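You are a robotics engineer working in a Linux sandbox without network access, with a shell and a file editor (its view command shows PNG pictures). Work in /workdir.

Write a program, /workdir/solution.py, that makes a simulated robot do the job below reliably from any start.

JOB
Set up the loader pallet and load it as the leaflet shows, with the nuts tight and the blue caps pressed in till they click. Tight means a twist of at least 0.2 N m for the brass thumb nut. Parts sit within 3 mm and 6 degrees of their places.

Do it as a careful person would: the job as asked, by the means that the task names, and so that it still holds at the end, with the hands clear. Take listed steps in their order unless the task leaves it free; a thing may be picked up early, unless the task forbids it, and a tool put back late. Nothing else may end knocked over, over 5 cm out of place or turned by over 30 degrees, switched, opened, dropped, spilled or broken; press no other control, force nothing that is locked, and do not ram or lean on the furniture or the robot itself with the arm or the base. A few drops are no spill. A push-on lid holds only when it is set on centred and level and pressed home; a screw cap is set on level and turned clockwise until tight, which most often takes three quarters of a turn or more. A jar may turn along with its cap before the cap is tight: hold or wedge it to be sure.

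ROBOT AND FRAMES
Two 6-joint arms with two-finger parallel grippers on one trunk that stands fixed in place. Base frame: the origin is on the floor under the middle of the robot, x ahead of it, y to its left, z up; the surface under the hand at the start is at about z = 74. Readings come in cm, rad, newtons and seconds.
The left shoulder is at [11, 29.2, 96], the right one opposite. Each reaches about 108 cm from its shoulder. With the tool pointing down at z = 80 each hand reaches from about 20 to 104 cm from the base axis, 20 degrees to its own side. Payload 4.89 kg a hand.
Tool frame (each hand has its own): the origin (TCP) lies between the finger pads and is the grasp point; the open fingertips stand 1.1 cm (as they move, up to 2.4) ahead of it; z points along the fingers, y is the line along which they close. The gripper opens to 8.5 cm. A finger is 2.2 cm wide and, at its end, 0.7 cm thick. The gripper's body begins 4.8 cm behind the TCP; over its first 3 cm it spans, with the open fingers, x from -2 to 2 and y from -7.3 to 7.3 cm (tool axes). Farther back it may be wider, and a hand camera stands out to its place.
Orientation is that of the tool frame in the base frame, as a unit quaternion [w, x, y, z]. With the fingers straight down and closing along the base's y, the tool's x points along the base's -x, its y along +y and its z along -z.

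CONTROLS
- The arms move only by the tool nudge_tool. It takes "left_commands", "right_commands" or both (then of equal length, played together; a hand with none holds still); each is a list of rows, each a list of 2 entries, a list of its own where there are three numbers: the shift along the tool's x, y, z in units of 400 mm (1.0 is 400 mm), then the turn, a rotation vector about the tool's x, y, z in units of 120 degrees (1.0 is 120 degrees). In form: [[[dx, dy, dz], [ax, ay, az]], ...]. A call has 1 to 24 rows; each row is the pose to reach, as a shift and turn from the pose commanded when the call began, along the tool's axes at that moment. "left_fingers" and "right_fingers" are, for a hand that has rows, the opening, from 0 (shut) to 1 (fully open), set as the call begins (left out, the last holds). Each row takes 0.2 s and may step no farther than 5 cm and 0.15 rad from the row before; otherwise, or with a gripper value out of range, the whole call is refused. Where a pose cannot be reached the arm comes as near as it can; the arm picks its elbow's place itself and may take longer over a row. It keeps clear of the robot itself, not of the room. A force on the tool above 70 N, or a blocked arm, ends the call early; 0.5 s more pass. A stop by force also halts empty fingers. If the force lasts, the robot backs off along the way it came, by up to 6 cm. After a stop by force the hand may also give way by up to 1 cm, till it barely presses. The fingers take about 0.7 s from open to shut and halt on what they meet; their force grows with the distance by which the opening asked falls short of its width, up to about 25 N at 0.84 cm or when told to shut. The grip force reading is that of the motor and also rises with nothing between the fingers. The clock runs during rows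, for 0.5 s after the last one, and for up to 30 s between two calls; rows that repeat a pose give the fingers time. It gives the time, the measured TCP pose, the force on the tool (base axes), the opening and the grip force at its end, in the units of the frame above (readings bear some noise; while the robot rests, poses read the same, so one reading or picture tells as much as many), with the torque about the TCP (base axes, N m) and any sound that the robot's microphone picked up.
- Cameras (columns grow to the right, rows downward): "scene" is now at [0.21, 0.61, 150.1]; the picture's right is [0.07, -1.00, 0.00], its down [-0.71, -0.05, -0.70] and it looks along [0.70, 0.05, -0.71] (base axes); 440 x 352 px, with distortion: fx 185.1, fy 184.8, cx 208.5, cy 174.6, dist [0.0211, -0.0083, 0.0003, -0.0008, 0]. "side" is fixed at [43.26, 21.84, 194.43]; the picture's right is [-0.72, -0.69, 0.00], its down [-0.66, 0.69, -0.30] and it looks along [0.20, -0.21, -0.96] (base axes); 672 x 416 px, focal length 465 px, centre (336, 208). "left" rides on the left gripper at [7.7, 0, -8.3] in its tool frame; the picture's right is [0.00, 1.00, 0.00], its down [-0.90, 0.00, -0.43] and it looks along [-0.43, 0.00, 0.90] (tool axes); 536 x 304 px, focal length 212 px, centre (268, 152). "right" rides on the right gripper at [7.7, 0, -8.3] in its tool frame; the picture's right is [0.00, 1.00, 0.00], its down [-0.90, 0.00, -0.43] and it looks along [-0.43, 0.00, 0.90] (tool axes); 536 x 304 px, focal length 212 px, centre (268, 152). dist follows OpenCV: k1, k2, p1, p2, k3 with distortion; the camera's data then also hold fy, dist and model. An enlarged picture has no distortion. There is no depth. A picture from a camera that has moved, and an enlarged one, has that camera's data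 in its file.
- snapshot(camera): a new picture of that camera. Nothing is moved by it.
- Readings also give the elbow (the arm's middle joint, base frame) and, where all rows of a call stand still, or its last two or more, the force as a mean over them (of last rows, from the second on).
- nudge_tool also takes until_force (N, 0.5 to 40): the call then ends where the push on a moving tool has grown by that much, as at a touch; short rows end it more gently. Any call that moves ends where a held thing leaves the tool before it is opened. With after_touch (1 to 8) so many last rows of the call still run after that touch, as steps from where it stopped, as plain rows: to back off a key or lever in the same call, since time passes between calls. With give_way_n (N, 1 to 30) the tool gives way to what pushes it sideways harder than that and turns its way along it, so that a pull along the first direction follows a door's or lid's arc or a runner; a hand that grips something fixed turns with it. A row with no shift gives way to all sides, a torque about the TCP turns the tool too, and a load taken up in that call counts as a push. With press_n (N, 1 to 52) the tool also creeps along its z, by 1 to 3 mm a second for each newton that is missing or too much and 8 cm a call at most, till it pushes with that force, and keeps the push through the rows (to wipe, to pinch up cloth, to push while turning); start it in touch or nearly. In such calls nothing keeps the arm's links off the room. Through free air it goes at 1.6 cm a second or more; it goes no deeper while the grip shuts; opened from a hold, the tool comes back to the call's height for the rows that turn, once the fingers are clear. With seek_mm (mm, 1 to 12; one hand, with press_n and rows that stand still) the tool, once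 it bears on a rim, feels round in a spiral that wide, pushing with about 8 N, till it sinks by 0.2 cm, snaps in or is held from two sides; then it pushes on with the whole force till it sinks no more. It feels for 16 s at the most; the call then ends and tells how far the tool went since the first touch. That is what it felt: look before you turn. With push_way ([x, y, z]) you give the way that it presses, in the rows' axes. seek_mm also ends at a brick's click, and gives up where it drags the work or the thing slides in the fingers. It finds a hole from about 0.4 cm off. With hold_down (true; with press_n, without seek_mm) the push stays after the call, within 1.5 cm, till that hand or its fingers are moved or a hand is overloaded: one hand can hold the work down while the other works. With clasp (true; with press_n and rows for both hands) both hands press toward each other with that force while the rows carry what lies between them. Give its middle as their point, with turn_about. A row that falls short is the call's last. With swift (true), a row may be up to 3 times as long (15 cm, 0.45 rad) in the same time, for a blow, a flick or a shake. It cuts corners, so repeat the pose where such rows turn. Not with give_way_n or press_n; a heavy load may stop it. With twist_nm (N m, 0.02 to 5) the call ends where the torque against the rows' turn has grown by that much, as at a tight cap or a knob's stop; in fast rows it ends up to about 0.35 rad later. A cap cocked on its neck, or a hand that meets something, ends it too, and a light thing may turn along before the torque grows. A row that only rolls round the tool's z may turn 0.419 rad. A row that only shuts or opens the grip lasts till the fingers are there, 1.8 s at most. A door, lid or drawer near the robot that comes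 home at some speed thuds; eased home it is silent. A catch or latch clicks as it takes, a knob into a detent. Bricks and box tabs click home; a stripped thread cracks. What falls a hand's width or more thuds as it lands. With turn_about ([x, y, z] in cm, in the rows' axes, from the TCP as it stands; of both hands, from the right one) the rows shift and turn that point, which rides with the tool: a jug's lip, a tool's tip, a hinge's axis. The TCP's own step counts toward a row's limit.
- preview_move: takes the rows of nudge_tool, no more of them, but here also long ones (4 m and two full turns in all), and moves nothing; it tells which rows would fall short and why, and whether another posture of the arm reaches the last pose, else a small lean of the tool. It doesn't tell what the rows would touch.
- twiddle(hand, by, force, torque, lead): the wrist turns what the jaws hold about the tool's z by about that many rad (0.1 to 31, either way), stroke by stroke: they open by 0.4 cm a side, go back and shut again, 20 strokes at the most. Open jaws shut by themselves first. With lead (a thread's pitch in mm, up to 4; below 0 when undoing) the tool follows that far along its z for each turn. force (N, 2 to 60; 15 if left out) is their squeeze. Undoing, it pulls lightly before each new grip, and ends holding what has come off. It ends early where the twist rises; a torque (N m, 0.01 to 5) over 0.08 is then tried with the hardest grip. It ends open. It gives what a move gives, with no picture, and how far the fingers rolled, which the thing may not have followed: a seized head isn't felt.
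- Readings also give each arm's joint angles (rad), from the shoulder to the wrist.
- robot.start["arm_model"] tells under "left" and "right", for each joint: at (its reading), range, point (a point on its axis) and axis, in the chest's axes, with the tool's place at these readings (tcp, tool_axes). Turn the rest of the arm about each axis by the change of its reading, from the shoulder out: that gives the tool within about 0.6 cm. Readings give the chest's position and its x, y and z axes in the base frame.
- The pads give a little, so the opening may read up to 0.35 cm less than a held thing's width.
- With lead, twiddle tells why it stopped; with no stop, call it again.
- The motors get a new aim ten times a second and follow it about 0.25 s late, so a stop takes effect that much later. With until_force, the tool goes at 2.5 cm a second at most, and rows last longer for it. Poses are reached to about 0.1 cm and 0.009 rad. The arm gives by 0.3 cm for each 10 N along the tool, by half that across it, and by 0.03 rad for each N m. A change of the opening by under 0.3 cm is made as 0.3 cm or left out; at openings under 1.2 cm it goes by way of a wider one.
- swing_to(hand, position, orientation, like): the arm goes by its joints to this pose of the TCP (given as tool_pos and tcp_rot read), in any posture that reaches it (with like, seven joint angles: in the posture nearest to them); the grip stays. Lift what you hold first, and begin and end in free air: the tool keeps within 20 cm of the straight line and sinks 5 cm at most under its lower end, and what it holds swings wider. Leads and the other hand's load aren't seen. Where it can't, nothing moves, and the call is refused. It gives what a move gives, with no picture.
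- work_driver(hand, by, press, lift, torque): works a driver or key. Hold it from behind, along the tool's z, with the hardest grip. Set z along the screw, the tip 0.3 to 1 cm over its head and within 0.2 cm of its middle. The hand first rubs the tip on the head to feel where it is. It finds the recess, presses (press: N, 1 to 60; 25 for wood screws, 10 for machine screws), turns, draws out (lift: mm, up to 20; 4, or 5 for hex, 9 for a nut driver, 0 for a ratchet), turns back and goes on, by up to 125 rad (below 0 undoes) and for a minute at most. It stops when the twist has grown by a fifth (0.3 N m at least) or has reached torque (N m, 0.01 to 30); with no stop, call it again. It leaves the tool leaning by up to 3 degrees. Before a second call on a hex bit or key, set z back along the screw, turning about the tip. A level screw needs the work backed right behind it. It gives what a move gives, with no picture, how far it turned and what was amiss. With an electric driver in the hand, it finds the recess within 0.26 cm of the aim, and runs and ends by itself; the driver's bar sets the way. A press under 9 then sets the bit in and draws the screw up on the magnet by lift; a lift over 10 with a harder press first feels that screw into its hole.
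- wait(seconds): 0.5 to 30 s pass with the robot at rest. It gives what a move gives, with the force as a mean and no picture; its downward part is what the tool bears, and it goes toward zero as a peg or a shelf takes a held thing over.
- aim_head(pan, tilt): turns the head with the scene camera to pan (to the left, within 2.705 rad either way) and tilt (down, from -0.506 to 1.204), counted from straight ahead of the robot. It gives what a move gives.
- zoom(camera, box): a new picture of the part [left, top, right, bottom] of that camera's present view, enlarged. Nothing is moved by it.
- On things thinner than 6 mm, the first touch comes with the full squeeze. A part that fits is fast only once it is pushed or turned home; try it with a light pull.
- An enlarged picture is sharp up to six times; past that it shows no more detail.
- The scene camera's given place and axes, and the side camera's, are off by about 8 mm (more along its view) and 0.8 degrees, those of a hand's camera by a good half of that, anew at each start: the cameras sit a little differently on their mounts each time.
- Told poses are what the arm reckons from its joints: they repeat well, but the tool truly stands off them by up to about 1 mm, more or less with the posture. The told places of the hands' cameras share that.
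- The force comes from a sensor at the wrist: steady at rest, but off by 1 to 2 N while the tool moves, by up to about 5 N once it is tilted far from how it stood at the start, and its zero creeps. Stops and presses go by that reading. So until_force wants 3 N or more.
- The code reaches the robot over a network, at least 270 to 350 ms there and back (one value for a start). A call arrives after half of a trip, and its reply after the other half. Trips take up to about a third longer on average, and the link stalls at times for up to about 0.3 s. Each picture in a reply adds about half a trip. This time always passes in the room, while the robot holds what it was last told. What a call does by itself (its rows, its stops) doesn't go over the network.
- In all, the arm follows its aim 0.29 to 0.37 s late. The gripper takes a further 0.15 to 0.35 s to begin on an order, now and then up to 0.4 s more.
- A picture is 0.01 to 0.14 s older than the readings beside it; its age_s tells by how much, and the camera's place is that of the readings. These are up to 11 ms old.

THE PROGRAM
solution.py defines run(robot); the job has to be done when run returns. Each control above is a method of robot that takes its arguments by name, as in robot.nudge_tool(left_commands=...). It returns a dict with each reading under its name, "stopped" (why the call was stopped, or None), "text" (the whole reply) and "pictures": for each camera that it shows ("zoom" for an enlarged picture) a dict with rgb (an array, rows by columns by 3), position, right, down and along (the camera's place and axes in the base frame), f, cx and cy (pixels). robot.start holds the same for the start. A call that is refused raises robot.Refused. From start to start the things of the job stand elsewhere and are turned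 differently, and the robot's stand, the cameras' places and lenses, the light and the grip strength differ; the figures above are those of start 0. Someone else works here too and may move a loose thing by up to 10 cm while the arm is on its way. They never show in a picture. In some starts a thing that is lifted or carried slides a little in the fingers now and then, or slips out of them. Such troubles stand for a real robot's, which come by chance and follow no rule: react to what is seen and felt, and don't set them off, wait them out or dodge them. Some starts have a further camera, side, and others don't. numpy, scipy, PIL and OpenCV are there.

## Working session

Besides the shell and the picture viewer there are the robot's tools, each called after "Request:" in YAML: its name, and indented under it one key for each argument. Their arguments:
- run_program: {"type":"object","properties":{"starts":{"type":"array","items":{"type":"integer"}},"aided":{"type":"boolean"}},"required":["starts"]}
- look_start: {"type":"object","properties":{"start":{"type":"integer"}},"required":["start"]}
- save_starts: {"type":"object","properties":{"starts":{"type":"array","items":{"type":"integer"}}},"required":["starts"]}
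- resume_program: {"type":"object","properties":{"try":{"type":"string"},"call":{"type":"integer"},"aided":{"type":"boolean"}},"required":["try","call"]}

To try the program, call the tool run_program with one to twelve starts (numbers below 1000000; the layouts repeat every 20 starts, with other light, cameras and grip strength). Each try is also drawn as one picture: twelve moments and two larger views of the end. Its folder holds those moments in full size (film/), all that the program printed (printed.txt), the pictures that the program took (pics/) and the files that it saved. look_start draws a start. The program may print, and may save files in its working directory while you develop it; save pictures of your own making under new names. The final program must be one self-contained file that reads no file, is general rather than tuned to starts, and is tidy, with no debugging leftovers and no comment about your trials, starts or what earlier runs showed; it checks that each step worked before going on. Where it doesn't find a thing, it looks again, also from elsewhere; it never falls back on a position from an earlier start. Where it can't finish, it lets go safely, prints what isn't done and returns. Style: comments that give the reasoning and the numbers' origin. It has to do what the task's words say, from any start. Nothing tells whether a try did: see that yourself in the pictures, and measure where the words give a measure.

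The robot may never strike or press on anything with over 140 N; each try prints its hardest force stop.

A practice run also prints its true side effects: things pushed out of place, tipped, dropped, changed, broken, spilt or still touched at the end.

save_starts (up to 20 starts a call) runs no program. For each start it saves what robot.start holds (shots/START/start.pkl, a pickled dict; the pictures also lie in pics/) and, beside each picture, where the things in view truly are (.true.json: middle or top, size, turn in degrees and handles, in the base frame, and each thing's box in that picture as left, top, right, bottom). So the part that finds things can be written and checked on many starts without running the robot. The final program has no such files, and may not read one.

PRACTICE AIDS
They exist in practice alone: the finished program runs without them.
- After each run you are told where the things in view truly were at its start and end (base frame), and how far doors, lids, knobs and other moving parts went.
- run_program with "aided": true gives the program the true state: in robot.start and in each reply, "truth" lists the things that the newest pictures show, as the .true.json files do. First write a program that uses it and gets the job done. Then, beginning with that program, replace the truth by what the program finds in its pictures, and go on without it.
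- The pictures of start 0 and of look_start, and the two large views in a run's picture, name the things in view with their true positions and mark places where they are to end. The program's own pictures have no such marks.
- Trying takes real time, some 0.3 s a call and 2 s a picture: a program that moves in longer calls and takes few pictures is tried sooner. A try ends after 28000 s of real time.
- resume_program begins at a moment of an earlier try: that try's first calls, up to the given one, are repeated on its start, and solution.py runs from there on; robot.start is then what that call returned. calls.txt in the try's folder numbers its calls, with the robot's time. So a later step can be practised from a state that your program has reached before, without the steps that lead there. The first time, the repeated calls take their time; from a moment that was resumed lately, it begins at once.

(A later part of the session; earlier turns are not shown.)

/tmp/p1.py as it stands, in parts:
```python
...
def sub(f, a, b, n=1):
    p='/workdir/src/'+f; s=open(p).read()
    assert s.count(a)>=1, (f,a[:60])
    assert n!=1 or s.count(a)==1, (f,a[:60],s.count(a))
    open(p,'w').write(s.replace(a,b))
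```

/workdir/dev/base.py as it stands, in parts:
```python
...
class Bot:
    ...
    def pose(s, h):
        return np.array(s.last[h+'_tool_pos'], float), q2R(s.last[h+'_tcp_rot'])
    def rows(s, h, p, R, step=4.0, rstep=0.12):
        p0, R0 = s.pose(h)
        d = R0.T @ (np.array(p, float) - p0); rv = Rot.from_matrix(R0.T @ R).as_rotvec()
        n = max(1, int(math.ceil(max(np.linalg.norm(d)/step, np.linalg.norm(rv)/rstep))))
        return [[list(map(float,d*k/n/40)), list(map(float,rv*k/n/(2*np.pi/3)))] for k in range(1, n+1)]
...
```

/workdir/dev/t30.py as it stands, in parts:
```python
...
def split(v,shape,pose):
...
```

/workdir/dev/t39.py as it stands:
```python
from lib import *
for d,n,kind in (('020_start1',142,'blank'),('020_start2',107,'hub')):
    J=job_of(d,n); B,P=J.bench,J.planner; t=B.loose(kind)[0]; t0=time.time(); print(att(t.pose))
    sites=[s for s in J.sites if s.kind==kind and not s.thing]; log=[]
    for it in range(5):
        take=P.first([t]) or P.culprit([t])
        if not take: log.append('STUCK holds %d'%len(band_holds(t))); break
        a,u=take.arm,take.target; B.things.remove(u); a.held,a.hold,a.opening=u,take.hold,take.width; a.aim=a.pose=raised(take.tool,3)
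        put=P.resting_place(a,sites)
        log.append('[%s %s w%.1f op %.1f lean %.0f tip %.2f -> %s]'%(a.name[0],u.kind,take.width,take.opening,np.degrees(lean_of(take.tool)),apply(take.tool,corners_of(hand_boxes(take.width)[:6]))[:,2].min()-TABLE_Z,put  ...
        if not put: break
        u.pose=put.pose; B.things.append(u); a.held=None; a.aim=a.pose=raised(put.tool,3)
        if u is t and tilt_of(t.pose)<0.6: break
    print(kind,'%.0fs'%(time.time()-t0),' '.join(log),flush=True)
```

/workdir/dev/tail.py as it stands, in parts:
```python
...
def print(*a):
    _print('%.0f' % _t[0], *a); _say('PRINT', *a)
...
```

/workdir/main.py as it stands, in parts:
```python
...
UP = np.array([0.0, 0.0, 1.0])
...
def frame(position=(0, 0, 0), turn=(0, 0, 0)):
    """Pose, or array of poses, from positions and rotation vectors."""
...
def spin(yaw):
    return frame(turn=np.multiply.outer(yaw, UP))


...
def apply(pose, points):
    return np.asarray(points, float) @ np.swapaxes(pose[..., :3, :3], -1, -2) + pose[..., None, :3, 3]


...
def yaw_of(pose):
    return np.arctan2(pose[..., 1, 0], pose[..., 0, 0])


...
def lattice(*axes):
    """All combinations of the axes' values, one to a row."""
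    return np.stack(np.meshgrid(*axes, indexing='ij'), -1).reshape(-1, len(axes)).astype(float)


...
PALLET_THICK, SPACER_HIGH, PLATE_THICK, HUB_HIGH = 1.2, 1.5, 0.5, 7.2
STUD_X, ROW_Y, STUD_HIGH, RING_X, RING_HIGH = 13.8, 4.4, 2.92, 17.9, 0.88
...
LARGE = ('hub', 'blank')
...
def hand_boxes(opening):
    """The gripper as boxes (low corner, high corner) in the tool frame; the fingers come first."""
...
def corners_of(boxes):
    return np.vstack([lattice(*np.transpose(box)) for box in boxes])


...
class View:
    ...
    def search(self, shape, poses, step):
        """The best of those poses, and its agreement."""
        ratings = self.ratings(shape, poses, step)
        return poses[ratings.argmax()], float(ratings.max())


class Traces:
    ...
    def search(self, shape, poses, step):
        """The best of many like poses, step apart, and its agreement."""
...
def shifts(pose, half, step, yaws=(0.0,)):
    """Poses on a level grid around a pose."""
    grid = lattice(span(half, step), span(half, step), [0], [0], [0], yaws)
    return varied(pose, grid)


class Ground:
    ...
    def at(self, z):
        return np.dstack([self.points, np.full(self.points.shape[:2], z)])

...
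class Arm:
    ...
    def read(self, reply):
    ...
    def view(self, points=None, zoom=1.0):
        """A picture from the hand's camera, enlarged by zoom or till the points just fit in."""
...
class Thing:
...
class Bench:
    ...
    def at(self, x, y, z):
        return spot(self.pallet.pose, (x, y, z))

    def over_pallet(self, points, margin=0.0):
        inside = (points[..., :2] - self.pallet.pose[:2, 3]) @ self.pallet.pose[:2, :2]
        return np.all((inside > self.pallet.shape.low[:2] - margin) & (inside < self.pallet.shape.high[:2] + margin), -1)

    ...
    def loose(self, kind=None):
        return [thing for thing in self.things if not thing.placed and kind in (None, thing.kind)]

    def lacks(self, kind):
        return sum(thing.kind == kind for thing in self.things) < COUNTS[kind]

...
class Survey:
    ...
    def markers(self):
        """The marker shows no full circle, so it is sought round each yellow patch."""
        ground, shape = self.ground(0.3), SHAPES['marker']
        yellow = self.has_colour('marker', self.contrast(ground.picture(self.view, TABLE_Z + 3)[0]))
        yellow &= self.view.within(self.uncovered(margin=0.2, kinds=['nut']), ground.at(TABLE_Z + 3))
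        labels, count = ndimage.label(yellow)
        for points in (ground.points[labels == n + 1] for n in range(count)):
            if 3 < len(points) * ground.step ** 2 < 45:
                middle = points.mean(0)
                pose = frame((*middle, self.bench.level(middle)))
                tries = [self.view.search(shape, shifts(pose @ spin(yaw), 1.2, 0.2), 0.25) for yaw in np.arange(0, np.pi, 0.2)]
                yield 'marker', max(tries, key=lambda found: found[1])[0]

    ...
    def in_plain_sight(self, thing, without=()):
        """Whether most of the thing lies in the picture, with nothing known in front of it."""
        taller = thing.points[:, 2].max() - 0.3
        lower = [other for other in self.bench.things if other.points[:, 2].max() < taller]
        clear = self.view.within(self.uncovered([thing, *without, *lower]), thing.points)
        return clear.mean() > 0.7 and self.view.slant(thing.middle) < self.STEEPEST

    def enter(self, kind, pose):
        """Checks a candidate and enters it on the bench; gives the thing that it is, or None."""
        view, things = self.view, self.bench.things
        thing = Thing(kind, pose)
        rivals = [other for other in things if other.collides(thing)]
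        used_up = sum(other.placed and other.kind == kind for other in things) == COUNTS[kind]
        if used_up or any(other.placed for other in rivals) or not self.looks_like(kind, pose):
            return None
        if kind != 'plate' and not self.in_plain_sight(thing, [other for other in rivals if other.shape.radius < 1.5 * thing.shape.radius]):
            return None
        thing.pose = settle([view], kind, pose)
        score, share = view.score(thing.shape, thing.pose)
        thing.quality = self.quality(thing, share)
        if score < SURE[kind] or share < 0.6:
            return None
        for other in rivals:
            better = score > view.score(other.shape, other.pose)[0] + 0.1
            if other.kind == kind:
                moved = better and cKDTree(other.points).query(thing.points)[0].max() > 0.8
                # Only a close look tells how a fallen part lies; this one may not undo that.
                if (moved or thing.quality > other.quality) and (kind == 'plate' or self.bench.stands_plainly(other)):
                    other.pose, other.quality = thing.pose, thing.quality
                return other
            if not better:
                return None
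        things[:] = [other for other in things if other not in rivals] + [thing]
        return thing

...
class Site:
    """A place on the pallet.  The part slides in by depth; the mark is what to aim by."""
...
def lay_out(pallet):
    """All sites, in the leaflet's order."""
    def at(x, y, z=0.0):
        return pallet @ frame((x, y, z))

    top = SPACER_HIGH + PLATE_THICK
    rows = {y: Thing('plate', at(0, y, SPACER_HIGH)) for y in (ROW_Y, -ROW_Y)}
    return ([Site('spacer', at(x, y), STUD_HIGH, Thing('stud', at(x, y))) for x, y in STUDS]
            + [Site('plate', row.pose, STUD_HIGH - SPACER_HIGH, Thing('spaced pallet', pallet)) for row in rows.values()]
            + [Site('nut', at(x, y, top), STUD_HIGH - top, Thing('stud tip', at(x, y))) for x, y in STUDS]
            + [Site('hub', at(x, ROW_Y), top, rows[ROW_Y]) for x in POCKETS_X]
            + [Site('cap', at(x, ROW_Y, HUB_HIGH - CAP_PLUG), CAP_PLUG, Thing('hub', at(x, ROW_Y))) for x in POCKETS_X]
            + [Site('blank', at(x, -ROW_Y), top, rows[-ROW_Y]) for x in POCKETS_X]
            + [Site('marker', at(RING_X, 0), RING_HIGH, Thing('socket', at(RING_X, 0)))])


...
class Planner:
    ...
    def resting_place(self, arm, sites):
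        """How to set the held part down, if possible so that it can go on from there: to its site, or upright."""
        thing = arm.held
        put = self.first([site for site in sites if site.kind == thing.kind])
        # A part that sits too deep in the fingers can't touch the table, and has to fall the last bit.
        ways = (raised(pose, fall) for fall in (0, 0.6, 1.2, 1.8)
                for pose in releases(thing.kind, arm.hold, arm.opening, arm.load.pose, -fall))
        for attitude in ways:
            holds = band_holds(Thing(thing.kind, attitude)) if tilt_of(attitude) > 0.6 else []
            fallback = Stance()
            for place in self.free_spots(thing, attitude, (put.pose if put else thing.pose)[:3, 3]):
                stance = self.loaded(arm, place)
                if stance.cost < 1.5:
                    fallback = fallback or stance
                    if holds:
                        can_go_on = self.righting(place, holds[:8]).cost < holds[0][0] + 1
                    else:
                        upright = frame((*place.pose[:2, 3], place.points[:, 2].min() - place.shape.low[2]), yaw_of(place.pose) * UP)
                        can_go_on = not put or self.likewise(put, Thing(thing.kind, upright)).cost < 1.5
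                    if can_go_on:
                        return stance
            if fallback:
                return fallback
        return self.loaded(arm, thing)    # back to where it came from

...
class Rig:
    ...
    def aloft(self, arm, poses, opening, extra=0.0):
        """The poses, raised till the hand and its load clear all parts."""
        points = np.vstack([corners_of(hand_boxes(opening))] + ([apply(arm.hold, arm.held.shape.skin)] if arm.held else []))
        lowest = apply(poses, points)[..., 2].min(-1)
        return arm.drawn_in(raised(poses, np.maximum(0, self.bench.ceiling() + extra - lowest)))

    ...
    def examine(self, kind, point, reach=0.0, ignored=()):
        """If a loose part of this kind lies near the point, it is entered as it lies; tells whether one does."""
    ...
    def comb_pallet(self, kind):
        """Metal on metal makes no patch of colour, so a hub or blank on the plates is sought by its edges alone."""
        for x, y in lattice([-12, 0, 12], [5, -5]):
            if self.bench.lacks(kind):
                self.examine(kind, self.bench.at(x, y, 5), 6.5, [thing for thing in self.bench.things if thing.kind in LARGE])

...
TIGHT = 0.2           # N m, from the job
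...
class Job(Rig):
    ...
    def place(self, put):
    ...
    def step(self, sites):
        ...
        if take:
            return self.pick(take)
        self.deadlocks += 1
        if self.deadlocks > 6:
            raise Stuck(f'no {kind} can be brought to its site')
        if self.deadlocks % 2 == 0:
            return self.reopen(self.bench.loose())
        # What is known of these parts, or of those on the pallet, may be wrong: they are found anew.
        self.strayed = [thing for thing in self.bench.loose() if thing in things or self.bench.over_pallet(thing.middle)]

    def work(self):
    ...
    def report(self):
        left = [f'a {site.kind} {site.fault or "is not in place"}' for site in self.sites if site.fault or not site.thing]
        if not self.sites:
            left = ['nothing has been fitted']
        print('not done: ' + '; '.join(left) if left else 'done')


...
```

View /workdir/runs/021_start40/film.png

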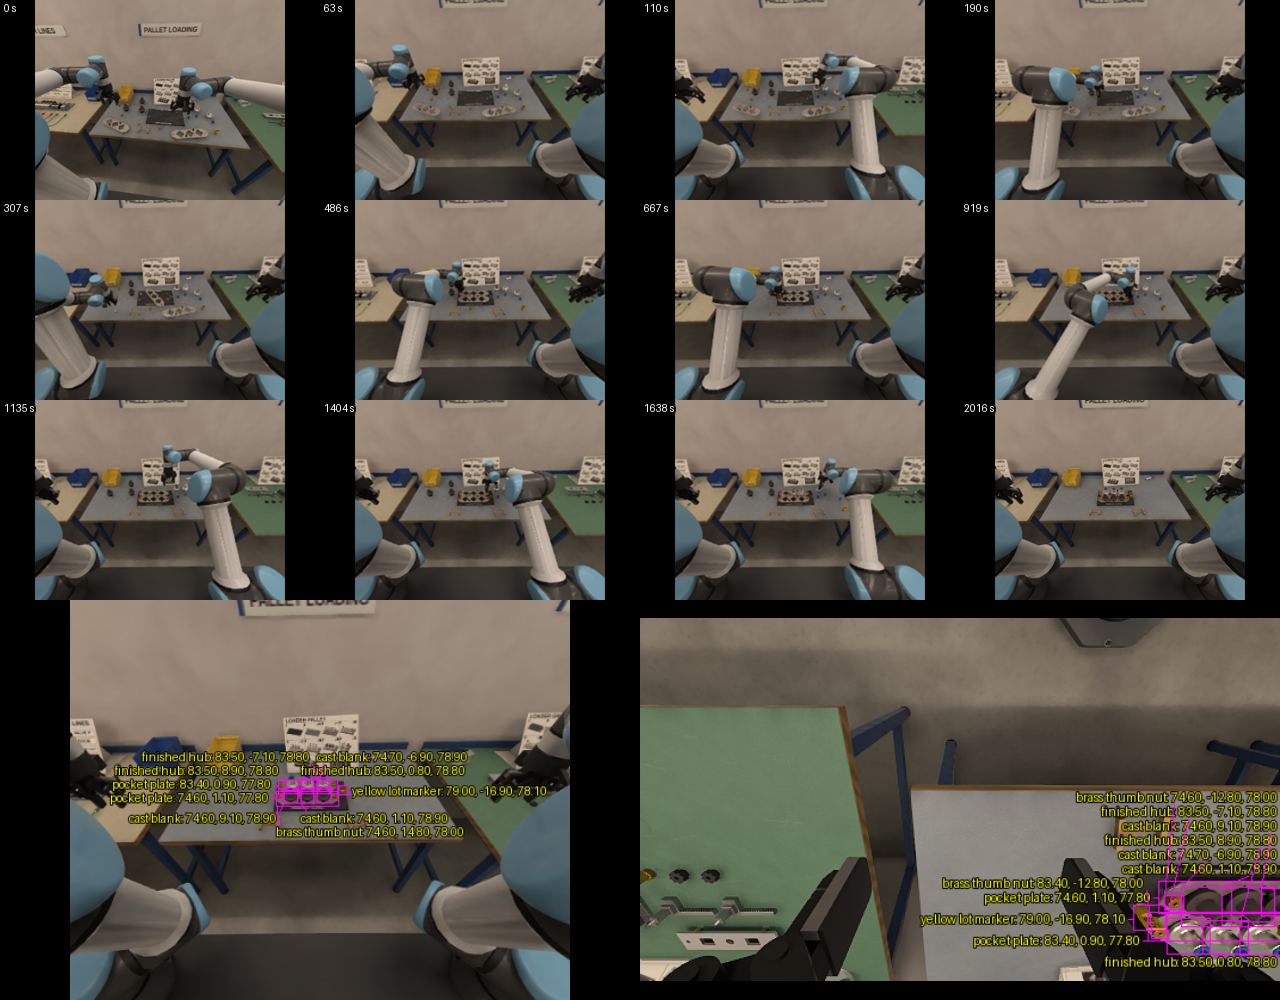

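```bash
cd /workdir; for s in 40 44 45 47; do echo == $s; grep -h '# \(HOLD\|SITE\|INSERT\|PLACED\)' runs/021_start$s/moves.txt | awk '/hub/{f=1} f' | grep -v 'inspect' | cut -c5-120 | sed 's/  */ /g' | grep -v marker | head -44; done | head -150
```

```text
== 40
 HOLD 136_place hub [-0.05 -0.02 -0. -0. 0. -0. ] [0.74 0.83]
 SITE 136_place plate [ 0.09 -0.17 0. -0. 0. -0. ] 
 INSERT hub gap 0.04 True xy [ 0.05 -0.06]
 PLACED 137_place hub [ 0.14 -0.22 0. -0. -0. -3.02] [0.86 0.96]
 HOLD 139_place hub [ 0.02 -0.01 -0. -0. -0. 0. ] [0.8 0.82]
 SITE 139_place plate [ 0.06 -0.18 0. 0. 0. -0.01] 
 INSERT hub gap 0.03 True xy [ 0.03 -0. ]
 PLACED 140_place hub [ 0.1 -0.2 -0. -0. -0. 0.52] [0.86 0.95]
 HOLD 147_place hub [ 0. -0.01 0. 0. -0. -0. ] [0.79 0.79]
 SITE 147_place plate [ 0.12 -0.16 0. 0. 0. -0.03] 
 INSERT hub gap 0.03 True xy [ 0. -0.01]
 PLACED 148_place hub [ 0.12 -0.12 -0. 0. -0. 2.05] [0.85 0.93]
 HOLD 150_place cap [-0.06 0.02 0. 0. 0. 0. ] [0.68 0.74]
 SITE 150_place hub [ 0.08 -0.01 0. 0. -0. -0. ] 
 INSERT cap gap -0.01 True xy [-0.03 0.06]
 HOLD 152_place cap [ 0.15 -0.02 0. 0. 0. -0. ] [0.36 0.71]
 SITE 152_place hub [ 0.02 -0.01 0. 0. -0. -0. ] 
 INSERT cap gap 0.16 True xy [ 0.07 -0.25]
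 HOLD 154_place cap [ 0.04 0.01 0.03 0.28 -2.8 -0. ] [0.6 0.75]
 HOLD 155_place cap [ 0. -0.01 -0. 0. -0. -0. ] [0.71 0.72]
 SITE 155_place hub [ 0.05 -0.03 0. 0. -0. -0. ] 
 INSERT cap gap -0.07 True xy [ 0. -0.05]
 HOLD 157_place blank [ 0.06 0. 0. 0. -0. 0. ] [0.5 0.63]
 SITE 157_place plate [-0.03 -0.03 -0. -0. -0. 0.06] 
 INSERT blank gap 0.01 True xy [-0.03 0.02]
 PLACED 158_place blank [-0.04 -0.05 -0. -0. -0. -0.01] [0.71 1. ]
 HOLD 160_place blank [ 0.04 0.01 0. 0. -0. -0. ] [0.6 0.64]
 SITE 160_place plate [ 0.02 -0.01 -0. 0. 0. 0.15] 
 INSERT blank gap 0.02 True xy [ 0.02 -0.02]
 PLACED 161_place blank [ 0. -0.01 -0. -0. -0. 0.14] [0.71 1. ]
 HOLD 164_place blank [ 0.03 0.01 0. -0. -0. 0. ] [0.56 0.56]
 SITE 164_place plate [-0. 0.02 -0. 0. 0. 0.05] 
 INSERT blank gap -0.00 True xy [ 0.05 -0.03]
 PLACED 165_place blank [ 0.13 -0.01 -0. 0. -0. -2.21] [0.71 0.98]
 SITE 178_place socket [ 0.12 -0.07 -0. 0. 0. 0. ] 
== 44
 HOLD 073_place hub [ 0.01 -0.01 0. 0. -0. 0. ] [0.78 0.78]
 SITE 073_place plate [ 0.02 0.15 -0. -0. 0. -0.09] 
 INSERT hub gap -0.03 True xy [-0.07 -0.09]
 PLACED 074_place hub [-0.02 0.06 -0. 0. -0. -1.63] [0.73 1. ]
 HOLD 076_place hub [ 0.04 -0.01 0. -0. -0. 0. ] [0.72 0.74]
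 SITE 076_place plate [-0.04 0.14 0. -0. 0. -0.06] 
 INSERT hub gap -0.04 True xy [ 0.02 -0.05]
 PLACED 077_place hub [-0.02 0.1 -0. 0. -0. -2.5 ] [0.68 1. ]
 HOLD 079_place hub [ 0.03 -0.01 0. -0. -0. -0. ] [0.73 0.77]
 SITE 079_place plate [ 0.02 0.14 -0. -0. 0. -0.03] 
 INSERT hub gap -0.04 True xy [-0.03 0.09]
 PLACED 080_place hub [ 0.02 0.25 -0. 0. -0. 5.49] [0.72 0.98]
 HOLD 098_place cap [-0.02 -0.03 0. -0. 0. 0. ] [0.67 0.71]
 SITE 098_place hub [ 0. 0.06 -0. 0. -0. 0. ] 
 INSERT cap gap -0.09 True xy [0.06 0.04]
 HOLD 100_place cap [-0.01 -0.03 0. 0. 0. 0. ] [0.66 0.69]
 SITE 100_place hub [ 0. -0. -0. 0. 0. 0.] 
 INSERT cap gap -0.09 True xy [0.02 0.04]
 HOLD 102_set_aside cap [ 0.04 0. 0. 0. 0. -0. ] [0.66 0.65]
 HOLD 104_place cap [-0. 0. 0. 0. -0. 0.] [0.62 0.63]
 SITE 104_place hub [-0.02 -0.05 -0. -0. -0. 0. ] 
 INSERT cap gap -0.09 True xy [-0.01 -0.06]
 HOLD 106_place blank [ 0.01 -0.01 0. 0. -0. 0. ] [0.62 0.62]
 SITE 106_place plate [ 0.01 -0.11 -0. -0. -0. -0.01] 
 INSERT blank gap -0.04 True xy [0.03 0.06]
 PLACED 107_place blank [-0.01 -0.07 -0. -0. -0. 0.07] [0.66 1. ]
 HOLD 109_place blank [ 0.05 -0. -0. 0. -0. -0. ] [0.51 0.59]
 SITE 109_place plate [-0.01 -0.12 -0. -0. 0. -0.07] 
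 INSERT blank gap -0.05 True xy [0.16 0.02]
 PLACED 110_place blank [ 0.11 -0.12 -0. -0. -0. -3.69] [0.66 1. ]
 HOLD 112_place blank [ 0.04 0. 0. 0. -0. 0. ] [0.62 0.64]
 SITE 112_place plate [-0. -0.08 -0. 0. -0. -0.03] 
 INSERT blank gap -0.02 True xy [-0.05 -0.05]
 PLACED 113_place blank [-0.05 -0.14 -0. -0. -0. -3.34] [0.7 0.97]
 SITE 115_place socket [ 0.06 0.06 -0. -0. -0. 0. ] 
== 45
 HOLD 076_place hub [ 0.07 -0.01 0. 0. -0. 0. ] [0.55 0.81]
 SITE 076_place plate [ 0.08 -0.04 -0. 0. -0. 0.03] 
 INSERT hub gap 0.01 True xy [ 0.03 -0.02]
 PLACED 077_place hub [ 0.13 -0.07 -0. -0. 0. -2.19] [0.86 0.99]
 HOLD 079_place hub [ 0.04 -0.01 0. 0. -0. 0. ] [0.72 0.78]
 SITE 079_place plate [ 0.06 -0. -0. 0. 0. -0.01] 
 INSERT hub gap -0.00 True xy [ 0.04 -0.01]
 PLACED 080_place hub [ 0.14 -0.1 -0. -0. -0. 0.88] [0.85 1. ]
 HOLD 082_place hub [-0.05 -0.01 0. -0. -0. 0. ] [0.58 0.64]
 SITE 082_place plate [ 0.02 -0.01 -0. -0. 0. -0.01] 
 INSERT hub gap 0.04 True xy [ 0.18 -0.07]
 PLACED 083_place hub [ 0.16 -0.1 -0. 0. -0. -5.64] [0.73 1. ]
 HOLD 085_place cap [ 0.1 -0.01 -0.02 0.06 -0.92 0. ] [0.63 0.69]
 SITE 085_place hub [ 0. -0.03 0. -0. -0. -0. ] 
 INSERT cap gap -0.03 True xy [ 0.02 -0.02]
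 HOLD 087_place cap [-0.01 -0.02 0. -0. -0. -0. ] [0.59 0.54]
 SITE 087_place hub [-0.01 0.01 0. -0. -0. -0. ] 
 INSERT cap gap -0.07 True xy [0.01 0.04]
 HOLD 089_place cap [-0.03 -0.02 -0. 0. 0. 0. ] [0.56 0.63]
 SITE 089_place hub [-0.03 0.1 -0. -0. -0. 0. ] 
 INSERT cap gap -0.07 True xy [-0.07 -0.23]
 HOLD 091_place blank [ 0.09 -0.03 0. -0. -0. 0. ] [0.38 0.62]
 SITE 091_place plate [-0.08 -0. -0. 0. 0. 0.06] 
 INSERT blank gap 0.03 True xy [0.05 0.07]
 PLACED 092_place blank [-0.04 0.03 -0. -0. -0. 4.14] [0.69 1. ]
 HOLD 094_place blank [ 0.01 -0.02 0. 0. -0. -0. ] [0.57 0.6 ]
 SITE 094_place plate [-0.05 -0. -0. -0. -0. 0.05] 
 INSERT blank gap 0.01 True xy [0.1 0.1]
 PLACED 095_place blank [ 0.03 0.06 -0. -0. -0. -3.08] [0.68 1. ]
 HOLD 097_place blank [ 0.05 -0.02 0. 0. -0. -0. ] [0.52 0.59]
 SITE 097_place plate [-0.05 0.01 -0. 0. 0. 0.04] 
 INSERT blank gap 0.01 True xy [0.02 0.04]
 PLACED 098_place blank [-0.06 0.03 -0. -0. -0. 4.45] [0.69 1. ]
 SITE 100_place socket [ 0.02 -0.02 -0. -0. -0. 0. ] 
== 47
 HOLD 100_place hub [ 0.05 -0. 0. 0. -0. 0. ] [0.72 0.75]
 SITE 100_place plate [-0.02 0.13 0. -0. -0. -0.04] 
 INSERT hub gap 0.05 True xy [ 0.04 -0.07]
 PLACED 101_place hub [ 0.04 0.12 -0. 0. -0. -2.05] [0.73 1. ]
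 HOLD 113_place hub [-0. -0.01 0. -0. -0. -0. ] [0.74 0.73]
 SITE 113_place plate [ 0.05 0.07 0. -0. 0. -0.01] 
 INSERT hub gap 0.06 True xy [0.04 0.01]
 PLACED 114_place hub [ 0.07 0.13 -0. 0. 0. -0.7 ] [0.71 1. ]
 HOLD 116_place hub [ 0.03 -0.01 0.09 -0.02 -1.17 -0. ] [0.5 0.74]
 SITE 116_place plate [0.01 0.08 0. 0. 0. 0.02] 
 INSERT hub gap 0.01 True xy [ 0.03 -0.01]
 PLACED 117_place hub [ 0.04 0.01 -0. 0. 0. 0.89] [0.69 1. ]
 HOLD 119_place cap [-0.04 -0.04 -0. -0. 0. -0. ] [0.59 0.72]
 SITE 119_place hub [ 0.04 0.05 0. 0. -0. -0. ] 
 INSERT cap gap 0.02 True xy [ 0.02 -0. ]
 HOLD 121_place cap [-0.17 -0.04 0. 0. 0. -0. ] [0.36 0.72]
 SITE 121_place hub [ 0.04 0.02 -0. 0. 0. -0. ] 
 INSERT cap gap -0.01 True xy [0. 0.03]
 HOLD 123_place cap [-0.07 -0.03 0. -0. 0. -0. ] [0.58 0.68]
 SITE 123_place hub [ 0.01 0.03 0. 0. 0. -0. ] 
 INSERT cap gap -0.02 True xy [-0. -0.03]
 HOLD 125_place blank [ 0.04 -0.02 0. 0. -0. 0. ] [0.52 0.53]
 SITE 125_place plate [-0.04 -0.01 0. 0. -0. -0.07] 
 INSERT blank gap 0.06 True xy [0.09 0.01]
 PLACED 126_place blank [ 0.09 -0.02 0. -0. 0. 1.14] [0.62 1. ]
 HOLD 128_place blank [ 0.06 -0.02 0. 0. 0. -0. ] [0.48 0.47]
 SITE 128_place plate [-0.01 0.02 -0. -0. 0. -0.06] 
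 INSERT blank gap 0.09 True xy [0.05 0.01]
 PLACED 129_place blank [ 0.12 -0.07 -0. -0. -0. 0.31] [0.62 1. ]
 HOLD 131_place blank [ 0.08 -0.01 0. -0. -0. 0. ] [0.45 0.55]
 SITE 131_place plate [-0. 0.08 0. -0. -0. 0.11] 
 INSERT blank gap 0.05 True xy [ 0.1 -0.03]
 PLACED 132_place blank [ 0.17 0.15 0. 0. 0. -1.82] [0.57 1. ]
 SITE 158_place socket [ 0.08 -0.03 0. 0. -0. -0. ] 
```

```bash
cd /workdir; cat src/b_vision.py
```

```text
# ---------------------------------------------------------------- pictures

def picture_pose(picture):
    pose = frame(picture['position'])
    axes = np.column_stack([picture['right'], picture['down'], picture['along']])
    pose[:3, :3] = Rotation.from_matrix(axes).as_matrix()
    return pose


def sample(image, pixels, outside=0):
    """Interpolated image values; pixel (0.5, 0.5) is the middle of the first one."""
    flat = (np.clip(pixels, -9, 9999) - 0.5).astype(np.float32).reshape(-1, 2)
    padded = np.zeros((len(flat) // 1024 + 1, 1024, 2), np.float32)   # remap wants a modest 2-D map
    padded.reshape(-1, 2)[:len(flat)] = flat
    values = cv2.remap(image, padded, None, cv2.INTER_LINEAR, borderValue=(outside,) * 4)
    return values.reshape((-1,) + image.shape[2:])[:len(flat)].reshape(pixels.shape[:-1] + image.shape[2:])


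def gradients(image, blur):
    smooth = cv2.GaussianBlur(image, (0, 0), blur)
    return cv2.Sobel(smooth, -1, 1, 0) / 8, cv2.Sobel(smooth, -1, 0, 1) / 8


def edge_field(image, blur, sharpness=1.0):
    """Edge direction as (cos 2a, sin 2a), fading out where the step is faint.

    The doubled angle makes dark-on-bright and bright-on-dark alike, as metal
    shows either way.  A step of about 7 % of the brightness counts half.
    """
    gx, gy = gradients(image, blur)
    xx, yy, xy = (gx * gx).mean(2), (gy * gy).mean(2), (gx * gy).mean(2)
    level = cv2.GaussianBlur(image.mean(2), (0, 0), 3 * blur)
    faint = (0.05 * level + 2.5) / (2.5 * np.hypot(blur, sharpness))
    return np.dstack([xx - yy, 2 * xy]) / (xx + yy + faint ** 2)[..., None]


def doubled(normals):
    return np.stack([normals[..., 0] ** 2 - normals[..., 1] ** 2, 2 * normals[..., 0] * normals[..., 1]], -1)


def distinct(pixels, apart):
    """Indices of a thinned set of pixels.  Seen edge on, all of a part's circles would match one straight line."""
    return np.unique(np.round(pixels / apart), axis=0, return_index=True)[1]


class View:
    """A picture with its camera.  A hand camera's view follows the arm's calibration."""

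    def __init__(self, picture, arm=None):
        self.image = picture['rgb'].astype(np.float32)
        self.size = np.array(self.image.shape[1::-1])
        self.focal, self.centre = picture['f'], np.array([picture['cx'], picture['cy']])
        self.arm, self.tool, self.fingers = arm, picture_pose(picture), []
        if arm:
            # The picture gives the finer axes, the arm's reading the steadier place.
            self.tool = self.tool @ invert(CAMERA_MOUNT)
            self.tool[:3, 3] = arm.pose[:3, 3]
            self.fingers = hand_boxes(arm.opening)[:6]
        self.gradients = gradients(self.image, 0.9)
        self.fields, self.hidden = {}, None

    def without(self, things):
        """The same view, with the things blotted out."""
        other = copy.copy(self)
        other.hidden = np.any([thing.mask(self, 0.12) for thing in things], 0).astype(np.float32) if things else None
        return other

    def repainted(self, grey):
        """The same view with a grey picture in place of its own."""
        other = copy.copy(self)
        other.image = np.dstack([grey] * 3).astype(np.float32)
        other.gradients, other.fields = gradients(other.image, 0.9), {}
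        return other

    @property
    def mount(self):
        return self.arm.mount if self.arm else np.eye(4)

    @property
    def camera(self):
        return self.tool @ self.mount

    @property
    def eye(self):
        return self.camera[:3, 3]

    def relative(self, pose):
        return invert(self.camera) @ pose

    def pixels(self, points):
        """Projects points that are given in the camera's frame."""
        return self.centre + self.focal * points[..., :2] / np.maximum(points[..., 2:], 0.1)

    def project(self, points):
        return self.pixels(apply(invert(self.camera), points))

    def detail(self, point):
        """Pixels to a cm at a point."""
        return self.focal / length(point - self.eye)

    def slant(self, points):
        return np.arccos(unit(self.eye - points)[..., 2])

    def shows(self, points):
        """Whether points (camera frame) lie in the picture and clear of the fingers."""
        pixels = self.pixels(points)
        inside = np.all((pixels > 3) & (pixels < self.size - 3), -1)
        if self.hidden is not None:
            inside &= sample(self.hidden, pixels) == 0
        return inside & ~sight_blocked(self.mount[:3, 3], apply(self.mount, points), self.fingers)

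    def painted(self, polygons, margin):
        """A mask of the picture: polygons (pixels), widened by so many pixels."""
        mask = np.zeros(self.image.shape[:2], np.uint8)
        polygons = [np.clip(polygon, -1e4, 1e4).astype(np.int32) for polygon in polygons]
        cv2.fillPoly(mask, polygons, 1)
        return cv2.polylines(mask, polygons, True, 1, 2 * int(margin) + 1) > 0

    def mask(self, clouds, margin):
        """The part of the picture that convex things take up, each given by points."""
        hulls = [cv2.convexHull(self.project(points).astype(np.float32))[:, 0] for points in clouds]
        return np.any([self.painted([hull], margin) for hull in hulls], 0)

    def within(self, mask, points):
        return sample(mask.astype(np.float32), self.project(points)) > 0.99

    def edges(self, shape, relative):
        points, directions = shape.edges(invert(relative)[:3, 3])
        shown = self.shows(apply(relative, points))
        return points[shown], directions[shown], shown.mean()

    def outline(self, relative, points, directions):
        """Edge points in the picture, with their normals."""
        pixels = self.pixels(apply(relative, points))
        tangent = unit(self.pixels(apply(relative, points + 0.01 * directions)) - pixels)
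        return pixels, tangent[..., ::-1] * [1, -1]

    def agreement(self, pixels, normals, blur):
        """For each point of an outline, how well the picture's edges follow it: 0 for chance, 1 at best."""
        blur = round(float(np.clip(blur, 0.8, 6)) * 2.5) / 2.5
        if blur not in self.fields:
            self.fields[blur] = edge_field(self.image, blur)
        return (sample(self.fields[blur], pixels) * doubled(normals)).sum(-1)

    def snap(self, pixels, normals, reach):
        """Distance along each normal to a near and strong edge, and a weight for it."""
        offsets = np.linspace(-reach, reach, int(3 * reach) + 3)
        line = pixels[:, None] + offsets[:, None] * normals[:, None]
        gx, gy = (sample(g, line) for g in self.gradients)
        strength = length(gx * normals[:, None, :1] + gy * normals[:, None, 1:])
        before, middle, after = strength[:, :-2], strength[:, 1:-1], strength[:, 2:]
        merit = np.sqrt(middle) * (middle >= before) * (middle > after) * np.exp(-1.4 * (offsets[1:-1] / reach) ** 2)
        best = (np.arange(len(pixels)), merit.argmax(1))
        a, b, c = before[best], middle[best], after[best]
        fraction = np.clip(0.5 * (a - c) / np.minimum(a - 2 * b + c, -1e-6), -1, 1)
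        weight = (merit[best] > 0) * b ** 2 / (b ** 2 + 5.0 ** 2)   # grain alone gives about 2
        return offsets[1:-1][best[1]] + fraction * (offsets[1] - offsets[0]), weight

    def score(self, shape, pose):
        """Agreement of a shape at a pose, and the share of its edges that is in sight."""
        relative = self.relative(pose)
        points, directions, share = self.edges(shape, relative)
        if len(points) < 12:
            return 0.0, 0.0
        pixels, normals = self.outline(relative, points, directions)
        return float(self.agreement(pixels, normals, 0.025 * self.detail(pose[:3, 3])).mean()), share

    def evidence(self, shape, pose):
        """Two stricter scores: over the distinct edges, and over those of the weakest of four directions."""
        relative, detail = self.relative(pose), self.detail(pose[:3, 3])
        points, directions, _ = self.edges(shape, relative)
        if len(points) < 12:
            return 0.0, 0.0
        pixels, normals = self.outline(relative, points, directions)
        chosen = distinct(pixels, 0.15 * detail)
        values = self.agreement(pixels[chosen], normals[chosen], 0.025 * detail)
        groups = np.abs(ring_of(1, 8)[:4] @ normals[chosen].T) > 0.7
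        return values.mean(), np.min(groups @ values / np.maximum(groups.sum(1), 1))

    def ratings(self, shape, poses, step):
        """The agreement for each of many like poses, step apart."""
        relative = self.relative(poses)
        points, directions, _ = self.edges(shape, relative[len(poses) // 2])
        if len(points) < 12:
            return np.zeros(len(poses))
        thin = slice(None, None, len(points) // 150 + 1)
        blur = 0.45 * step * self.detail(poses[len(poses) // 2][:3, 3])
        return np.concatenate([self.agreement(*self.outline(chunk, points[thin], directions[thin]), blur).mean(-1)
                               for chunk in np.array_split(relative, len(poses) // 2000 + 1)])

    def search(self, shape, poses, step):
        """The best of those poses, and its agreement."""
        ratings = self.ratings(shape, poses, step)
        return poses[ratings.argmax()], float(ratings.max())


class Traces:
    """For each pixel and each of 12 directions, the best agreement within a distance (cm), save on ignored things.

    Unlike a blur, this keeps a faint edge that runs beside a strong one, as on metal that lies on metal.
    """

    def __init__(self, view, point, within, ignored):
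        self.view, self.detail = view, view.detail(point)
        field = edge_field(view.image, max(1.0, 0.03 * self.detail))
        for thing in ignored:
            field[thing.mask(view, 0.2)] = 0
        disc = cv2.getStructuringElement(cv2.MORPH_ELLIPSE, (2 * int(within * self.detail) + 1,) * 2)
        self.best = np.dstack([cv2.dilate(field @ direction, disc) for direction in doubled(ring_of(1, 24)[:12])])

    def search(self, shape, poses, step):
        """The best of many like poses, step apart, and its agreement."""
        view, relative = self.view, self.view.relative(poses)
        points, directions, _ = view.edges(shape, relative[len(poses) // 2])
        if len(points) < 12:
            return poses[0], 0.0
        pixels, normals = view.outline(relative[len(poses) // 2], points, directions)
        chosen = distinct(pixels, 0.75 * step * self.detail)
        turns = np.round(np.arctan2(*normals[chosen].T[::-1]) * 12 / np.pi).astype(int) % 12
        pixels = np.clip(view.pixels(apply(relative, points[chosen])).astype(int), 0, view.size - 1)
        ratings = self.best[pixels[..., 1], pixels[..., 0], turns].mean(1)
        return poses[ratings.argmax()], float(ratings.max())


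def solve(misfit, x, spread, tolerance):
    """Robust Gauss-Newton steps.  misfit gives (errors, weights); spread is how far x may be from 0."""
    for _ in range(4):
        errors, weights = misfit(x)
        slopes = np.column_stack([(misfit(x + 1e-4 * e)[0] - errors) / 1e-4 for e in np.eye(len(x))])
        weighted = slopes.T * weights / (1 + (errors / tolerance) ** 2)
        x = x - np.linalg.solve(weighted @ slopes + np.diag(spread ** -2.0), weighted @ errors + x / spread ** 2)
    return x


def fit(views, shape, relatives, spread, reach, x=None):
    """Pulls a shape's edges onto the pictures' edges, from at most reach (cm) away.

    relatives(x) gives the shape's pose in each view's camera for the unknowns x.
    """
    spread = np.array(spread, float)
    x = np.zeros(len(spread)) if x is None else x
    for share in (1, 0.7, 0.45, 0.3, 0.2):
        targets = []
        for view, relative in zip(views, relatives(x)):
            points, directions, _ = view.edges(shape, relative)
            pixels, normals = view.outline(relative, points, directions)
            within = max(2.0, share * reach * view.focal / length(relative[:3, 3]))
            offsets, weights = view.snap(pixels, normals, within)
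            targets.append((view, points, pixels + offsets[:, None] * normals, normals / within, weights))

        def misfit(x):
            errors = [((view.pixels(apply(relative, points)) - pixels) * normals).sum(1)
                      for (view, points, pixels, normals, _), relative in zip(targets, relatives(x))]
            return np.concatenate(errors), np.concatenate([target[4] for target in targets])

        x = solve(misfit, x, spread, 0.3)
    return x


def varied(pose, change, pivot=(0, 0, 0)):
    """The pose shifted by change[:3] and turned about its pivot by change[3:], in the outer axes."""
    centre = spot(pose, pivot)
    return frame(centre + change[..., :3], change[..., 3:]) @ frame(-centre) @ pose


FIXED = 1e-4   # the spread of an unknown that is not to change


def refine(views, shape, pose, spread, reach):
    """Fits a pose; spread is for x, y, z and the three turns."""
    cameras = [invert(view.camera) for view in views]
    x = fit(views, shape, lambda x: [camera @ varied(pose, x, shape.middle) for camera in cameras], spread, reach)
    return varied(pose, x, shape.middle)


def shifts(pose, half, step, yaws=(0.0,)):
    """Poses on a level grid around a pose."""
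    grid = lattice(span(half, step), span(half, step), [0], [0], [0], yaws)
    return varied(pose, grid)


class Ground:
    """A square grid in the base frame's x and y, on which pictures are laid out flat."""

    def __init__(self, low, high, step):
        self.step, self.low = step, np.array(low, float)
        xs, ys = (np.arange(a, b, step) for a, b in zip(low, high))
        self.points = np.dstack(np.meshgrid(xs, ys))

    def at(self, z):
        return np.dstack([self.points, np.full(self.points.shape[:2], z)])

    def cells(self, points):
        index = np.round((points[..., :2] - self.low) / self.step).astype(int)
        index = np.clip(index, 0, np.array(self.points.shape[1::-1]) - 1)
        return index[..., 1], index[..., 0]

    def picture(self, view, z):
        """The view as it falls on the level z, and the size of its pixels in cells."""
        pixel_size = (view.eye[2] - np.mean(z)) / view.focal / self.step
        image = view.image if pixel_size > 0.7 else cv2.GaussianBlur(view.image, (0, 0), 0.5 / pixel_size)
        return sample(image, view.project(self.at(z))), pixel_size

    def field(self, view, z, blur, usable):
        """The edge field of that picture; usable masks the view."""
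        picture, pixel_size = self.picture(view, z)
        field = edge_field(picture, max(blur / self.step, 0.6 * pixel_size), pixel_size)
        return field * view.within(usable, self.at(z))[..., None]

    def match(self, field, points, normals):
        """For each cell, the agreement of a flat outline whose origin is put there."""
        half = int(np.abs(points).max() / self.step) + 2
        kernel = np.zeros((2 * half + 1, 2 * half + 1, 2), np.float32)
        index = np.round(points / self.step).astype(int) + half
        np.add.at(kernel, (index[:, 1], index[:, 0]), doubled(normals) / len(points))
        return sum(cv2.filter2D(np.ascontiguousarray(field[..., k]), -1, kernel[..., k],
                                borderType=cv2.BORDER_CONSTANT) for k in (0, 1))

    def match_turning(self, field, points, directions, yaws):
        """The best agreement of an outline over the yaws, and that yaw, for each cell."""
        turns = spin(yaws)[:, :2, :2]
        scores = np.array([self.match(field, points @ turn.T, (directions[:, ::-1] * [1, -1]) @ turn.T)
                           for turn in turns])
        return scores.max(0), yaws[scores.argmax(0)]

    def peaks(self, scores, least, apart):
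        """Cells of the local maxima above least, best first."""
        top = (scores >= ndimage.maximum_filter(scores, int(2 * apart / self.step) + 1)) & (scores > least)
        return sorted(zip(*np.nonzero(top)), key=lambda cell: -scores[cell])
```

```bash
cd /workdir; awk 'length>120{print FILENAME":"FNR": "length}' src/*.py; python3 -m pyflakes main.py 2>&1 | head; python3 - <<'E'
import ast,re,collections
s=open('/workdir/main.py').read(); t=ast.parse(s)
names=collections.Counter(re.findall(r'[A-Za-z_]\w*',s))
for n in ast.walk(t):
    if isinstance(n,(ast.FunctionDef,ast.ClassDef)) and names[n.name]<2: print('unused def',n.name)
    if isinstance(n,ast.Name) and isinstance(n.ctx,ast.Store) and names[n.id]<2: print('unused name',n.id,n.lineno)
    if isinstance(n,ast.Attribute) and isinstance(n.ctx,ast.Store) and names[n.attr]<2: print('unused attr',n.attr)
    if isinstance(n,ast.FunctionDef):
        body=ast.unparse(ast.Module(n.body,[]))
        for a in n.args.args:
            if a.arg!='self' and not re.search(r'\b'+a.arg+r'\b',body): print('unused arg',n.name,a.arg)
        st={x.id for x in ast.walk(n) if isinstance(x,ast.Name) and isinstance(x.ctx,ast.Store)}; ld={x.id for x in ast.walk(n) if isinstance(x,ast.Name) and isinstance(x.ctx,ast.Load)}
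        if st-ld-{'_'}: print('unused local',n.name,st-ld-{'_'})
E
for f in src/*.py; do echo "$f: $(head -c 3 $f | xxd -p) ... $(tail -c 3 $f | xxd -p)"; done
```

```text
src/d_scene.py:155: 121
src/e_finding.py:139: 127
src/e_finding.py:189: 140
src/f_planning.py:44: 121
src/f_planning.py:293: 133
src/g_rig.py:23: 124
src/g_rig.py:200: 126
src/h_job.py:395: 121
src/h_job.py:438: 122
python3.13: No module named pyflakes
unused def run
unused arg edges eye
unused def __bool__
src/a_geometry.py:  ... 
src/b_vision.py:  ... 
src/c_motion.py:  ... 
src/d_scene.py:  ... 
src/e_finding.py:  ... 
src/f_planning.py:  ... 
src/g_rig.py:  ... 
src/h_job.py:  ... bash: xxd: command not found
bash: xxd: command not found
bash: xxd: command not found
bash: xxd: command not found
bash: xxd: command not found
bash: xxd: command not found
bash: xxd: command not found
bash: xxd: command not found
bash: xxd: command not found
bash: xxd: command not found
bash: xxd: command not found
bash: xxd: command not found
bash: xxd: command not found
bash: xxd: command not found
bash: xxd: command not found
bash: xxd: command not found
```

```bash
cd /workdir; python3 - <<'E'
exec(open('/tmp/p1.py').read())
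sub('d_scene.py','''        inside = (points[..., :2] - self.pallet.pose[:2, 3]) @ self.pallet.pose[:2, :2]
        return np.all((inside > self.pallet.shape.low[:2] - margin) & (inside < self.pallet.shape.high[:2] + margin), -1)''','''        pose, shape = self.pallet.pose, self.pallet.shape
        inside = (points[..., :2] - pose[:2, 3]) @ pose[:2, :2]
        return np.all((inside > shape.low[:2] - margin) & (inside < shape.high[:2] + margin), -1)''')
sub('e_finding.py','''                tries = [self.view.search(shape, shifts(pose @ spin(yaw), 1.2, 0.2), 0.25) for yaw in np.arange(0, np.pi, 0.2)]''','''                tries = [self.view.search(shape, shifts(turned, 1.2, 0.2), 0.25)
                         for turned in pose @ spin(np.arange(0, np.pi, 0.2))]''')
sub('e_finding.py','''        if kind != 'plate' and not self.in_plain_sight(thing, [other for other in rivals if other.shape.radius < 1.5 * thing.shape.radius]):''','''        of_like_size = [other for other in rivals if other.shape.radius < 1.5 * thing.shape.radius]
        if kind != 'plate' and not self.in_plain_sight(thing, of_like_size):''')
sub('f_planning.py','''            + [Site('plate', row.pose, STUD_HIGH - SPACER_HIGH, Thing('spaced pallet', pallet)) for row in rows.values()]''','''            + [Site('plate', rows[y].pose, STUD_HIGH - SPACER_HIGH, Thing('spaced pallet', pallet)) for y in rows]''')
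sub('f_planning.py','''                        upright = frame((*place.pose[:2, 3], place.points[:, 2].min() - place.shape.low[2]), yaw_of(place.pose) * UP)''','''                        height = place.points[:, 2].min() - place.shape.low[2]
                        upright = frame((*place.pose[:2, 3], height), yaw_of(place.pose) * UP)''')
sub('g_rig.py','''        points = np.vstack([corners_of(hand_boxes(opening))] + ([apply(arm.hold, arm.held.shape.skin)] if arm.held else []))
''','''        points = corners_of(hand_boxes(opening))
        if arm.held:
            points = np.vstack([points, apply(arm.hold, arm.held.shape.skin)])
''')
sub('g_rig.py','''        for x, y in lattice([-12, 0, 12], [5, -5]):
            if self.bench.lacks(kind):
                self.examine(kind, self.bench.at(x, y, 5), 6.5, [thing for thing in self.bench.things if thing.kind in LARGE])''','''        known = [thing for thing in self.bench.things if thing.kind in LARGE]
        for x, y in lattice([-12, 0, 12], [5, -5]):
            if self.bench.lacks(kind):
                self.examine(kind, self.bench.at(x, y, 5), 6.5, known)''')
sub('h_job.py','''        self.strayed = [thing for thing in self.bench.loose() if thing in things or self.bench.over_pallet(thing.middle)]''','''        self.strayed = [thing for thing in self.bench.loose()
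                        if thing in things or self.bench.over_pallet(thing.middle)]''')
sub('h_job.py','''        left = [f'a {site.kind} {site.fault or "is not in place"}' for site in self.sites if site.fault or not site.thing]
        if not self.sites:
            left = ['nothing has been fitted']
        print('not done: ' + '; '.join(left) if left else 'done')''','''        undone = [site for site in self.sites if site.fault or not site.thing]
        faults = [f'a {site.kind} {site.fault or "is not in place"}' for site in undone]
        if not self.sites:
            faults = ['nothing has been fitted']
        print('not done: ' + '; '.join(faults) if faults else 'done')''')
E
cat > dev/mk.sh <<'E'
#!/bin/bash
cd /workdir
python3 - <<'P'
import glob
open('main.py','w').write('\n\n\n'.join(open(f).read().strip('\n') for f in sorted(glob.glob('src/[a-z]_*.py')))+'\n')
P
if [ "$1" = final ]; then cp main.py solution.py; else cat main.py dev/tail.py $1 > solution.py; fi
python3 -m py_compile solution.py
E
dev/mk.sh; awk 'length>120{print FILENAME":"FNR": "length}' main.py; wc main.py; grep -n -i 'start\b.*#\|#.*\(start\|trial\|run\b\|runs\|seen\|earlier\)' main.py | cut -c1-170
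```

```text
  2334  14301 118209 main.py
259:# amid the studs; x runs along it toward the ring, y toward the back row.
1339:# A fallen part is taken across a round band: its width, and from where to where it runs on the part.
1757:            # The hands start above everything on the table.
```

```bash
cd /workdir; cp -r src dev/snap/023; cat > dev/verify.py <<'E'
import re,sys,glob
for d in sorted(glob.glob('/workdir/runs/%s_start*'%sys.argv[1])):
    L=open(d+'/moves.txt').read().split('\n'); out=[];cur=[];zero=0
    for l in L:
        m=re.search(r'Mz (\S+)',l)
        if 'wind_back<tighten' in l and m: zero=float(m[1]); cur=[]
        elif 'screw<tighten' in l and m: cur.append(float(m[1])-zero)
        elif '# TIGHT' in l: out.append('%.2f%s'%(max(cur or [0]),'' if 'True' in l else '!'))
    print(d.split('/')[-1],' '.join(out),'| clicks',sum('press<click_in' in l and 'heard: snap' in l for l in L),'of',sum('press<click_in' in l for l in L),'| thuds',sum('thud' in l for l in L),'| seeks',sum('seek_mm' in l for l in L))
E
cd dev; python3 t39.py
```

```text
[67.29  3.73 79.02] tilt 90 dir 171
blank 5s [l blank w3.3 op 5.1 lean 34 tip 3.57 -> tilt 10 lean 46 at [65. 23.]]
[70.89  2.58 76.62] tilt 38 dir 134
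hub 5s [l hub w3.2 op 5.0 lean 21 tip 5.43 -> tilt 0 lean 18 at [53. -9.]]
```

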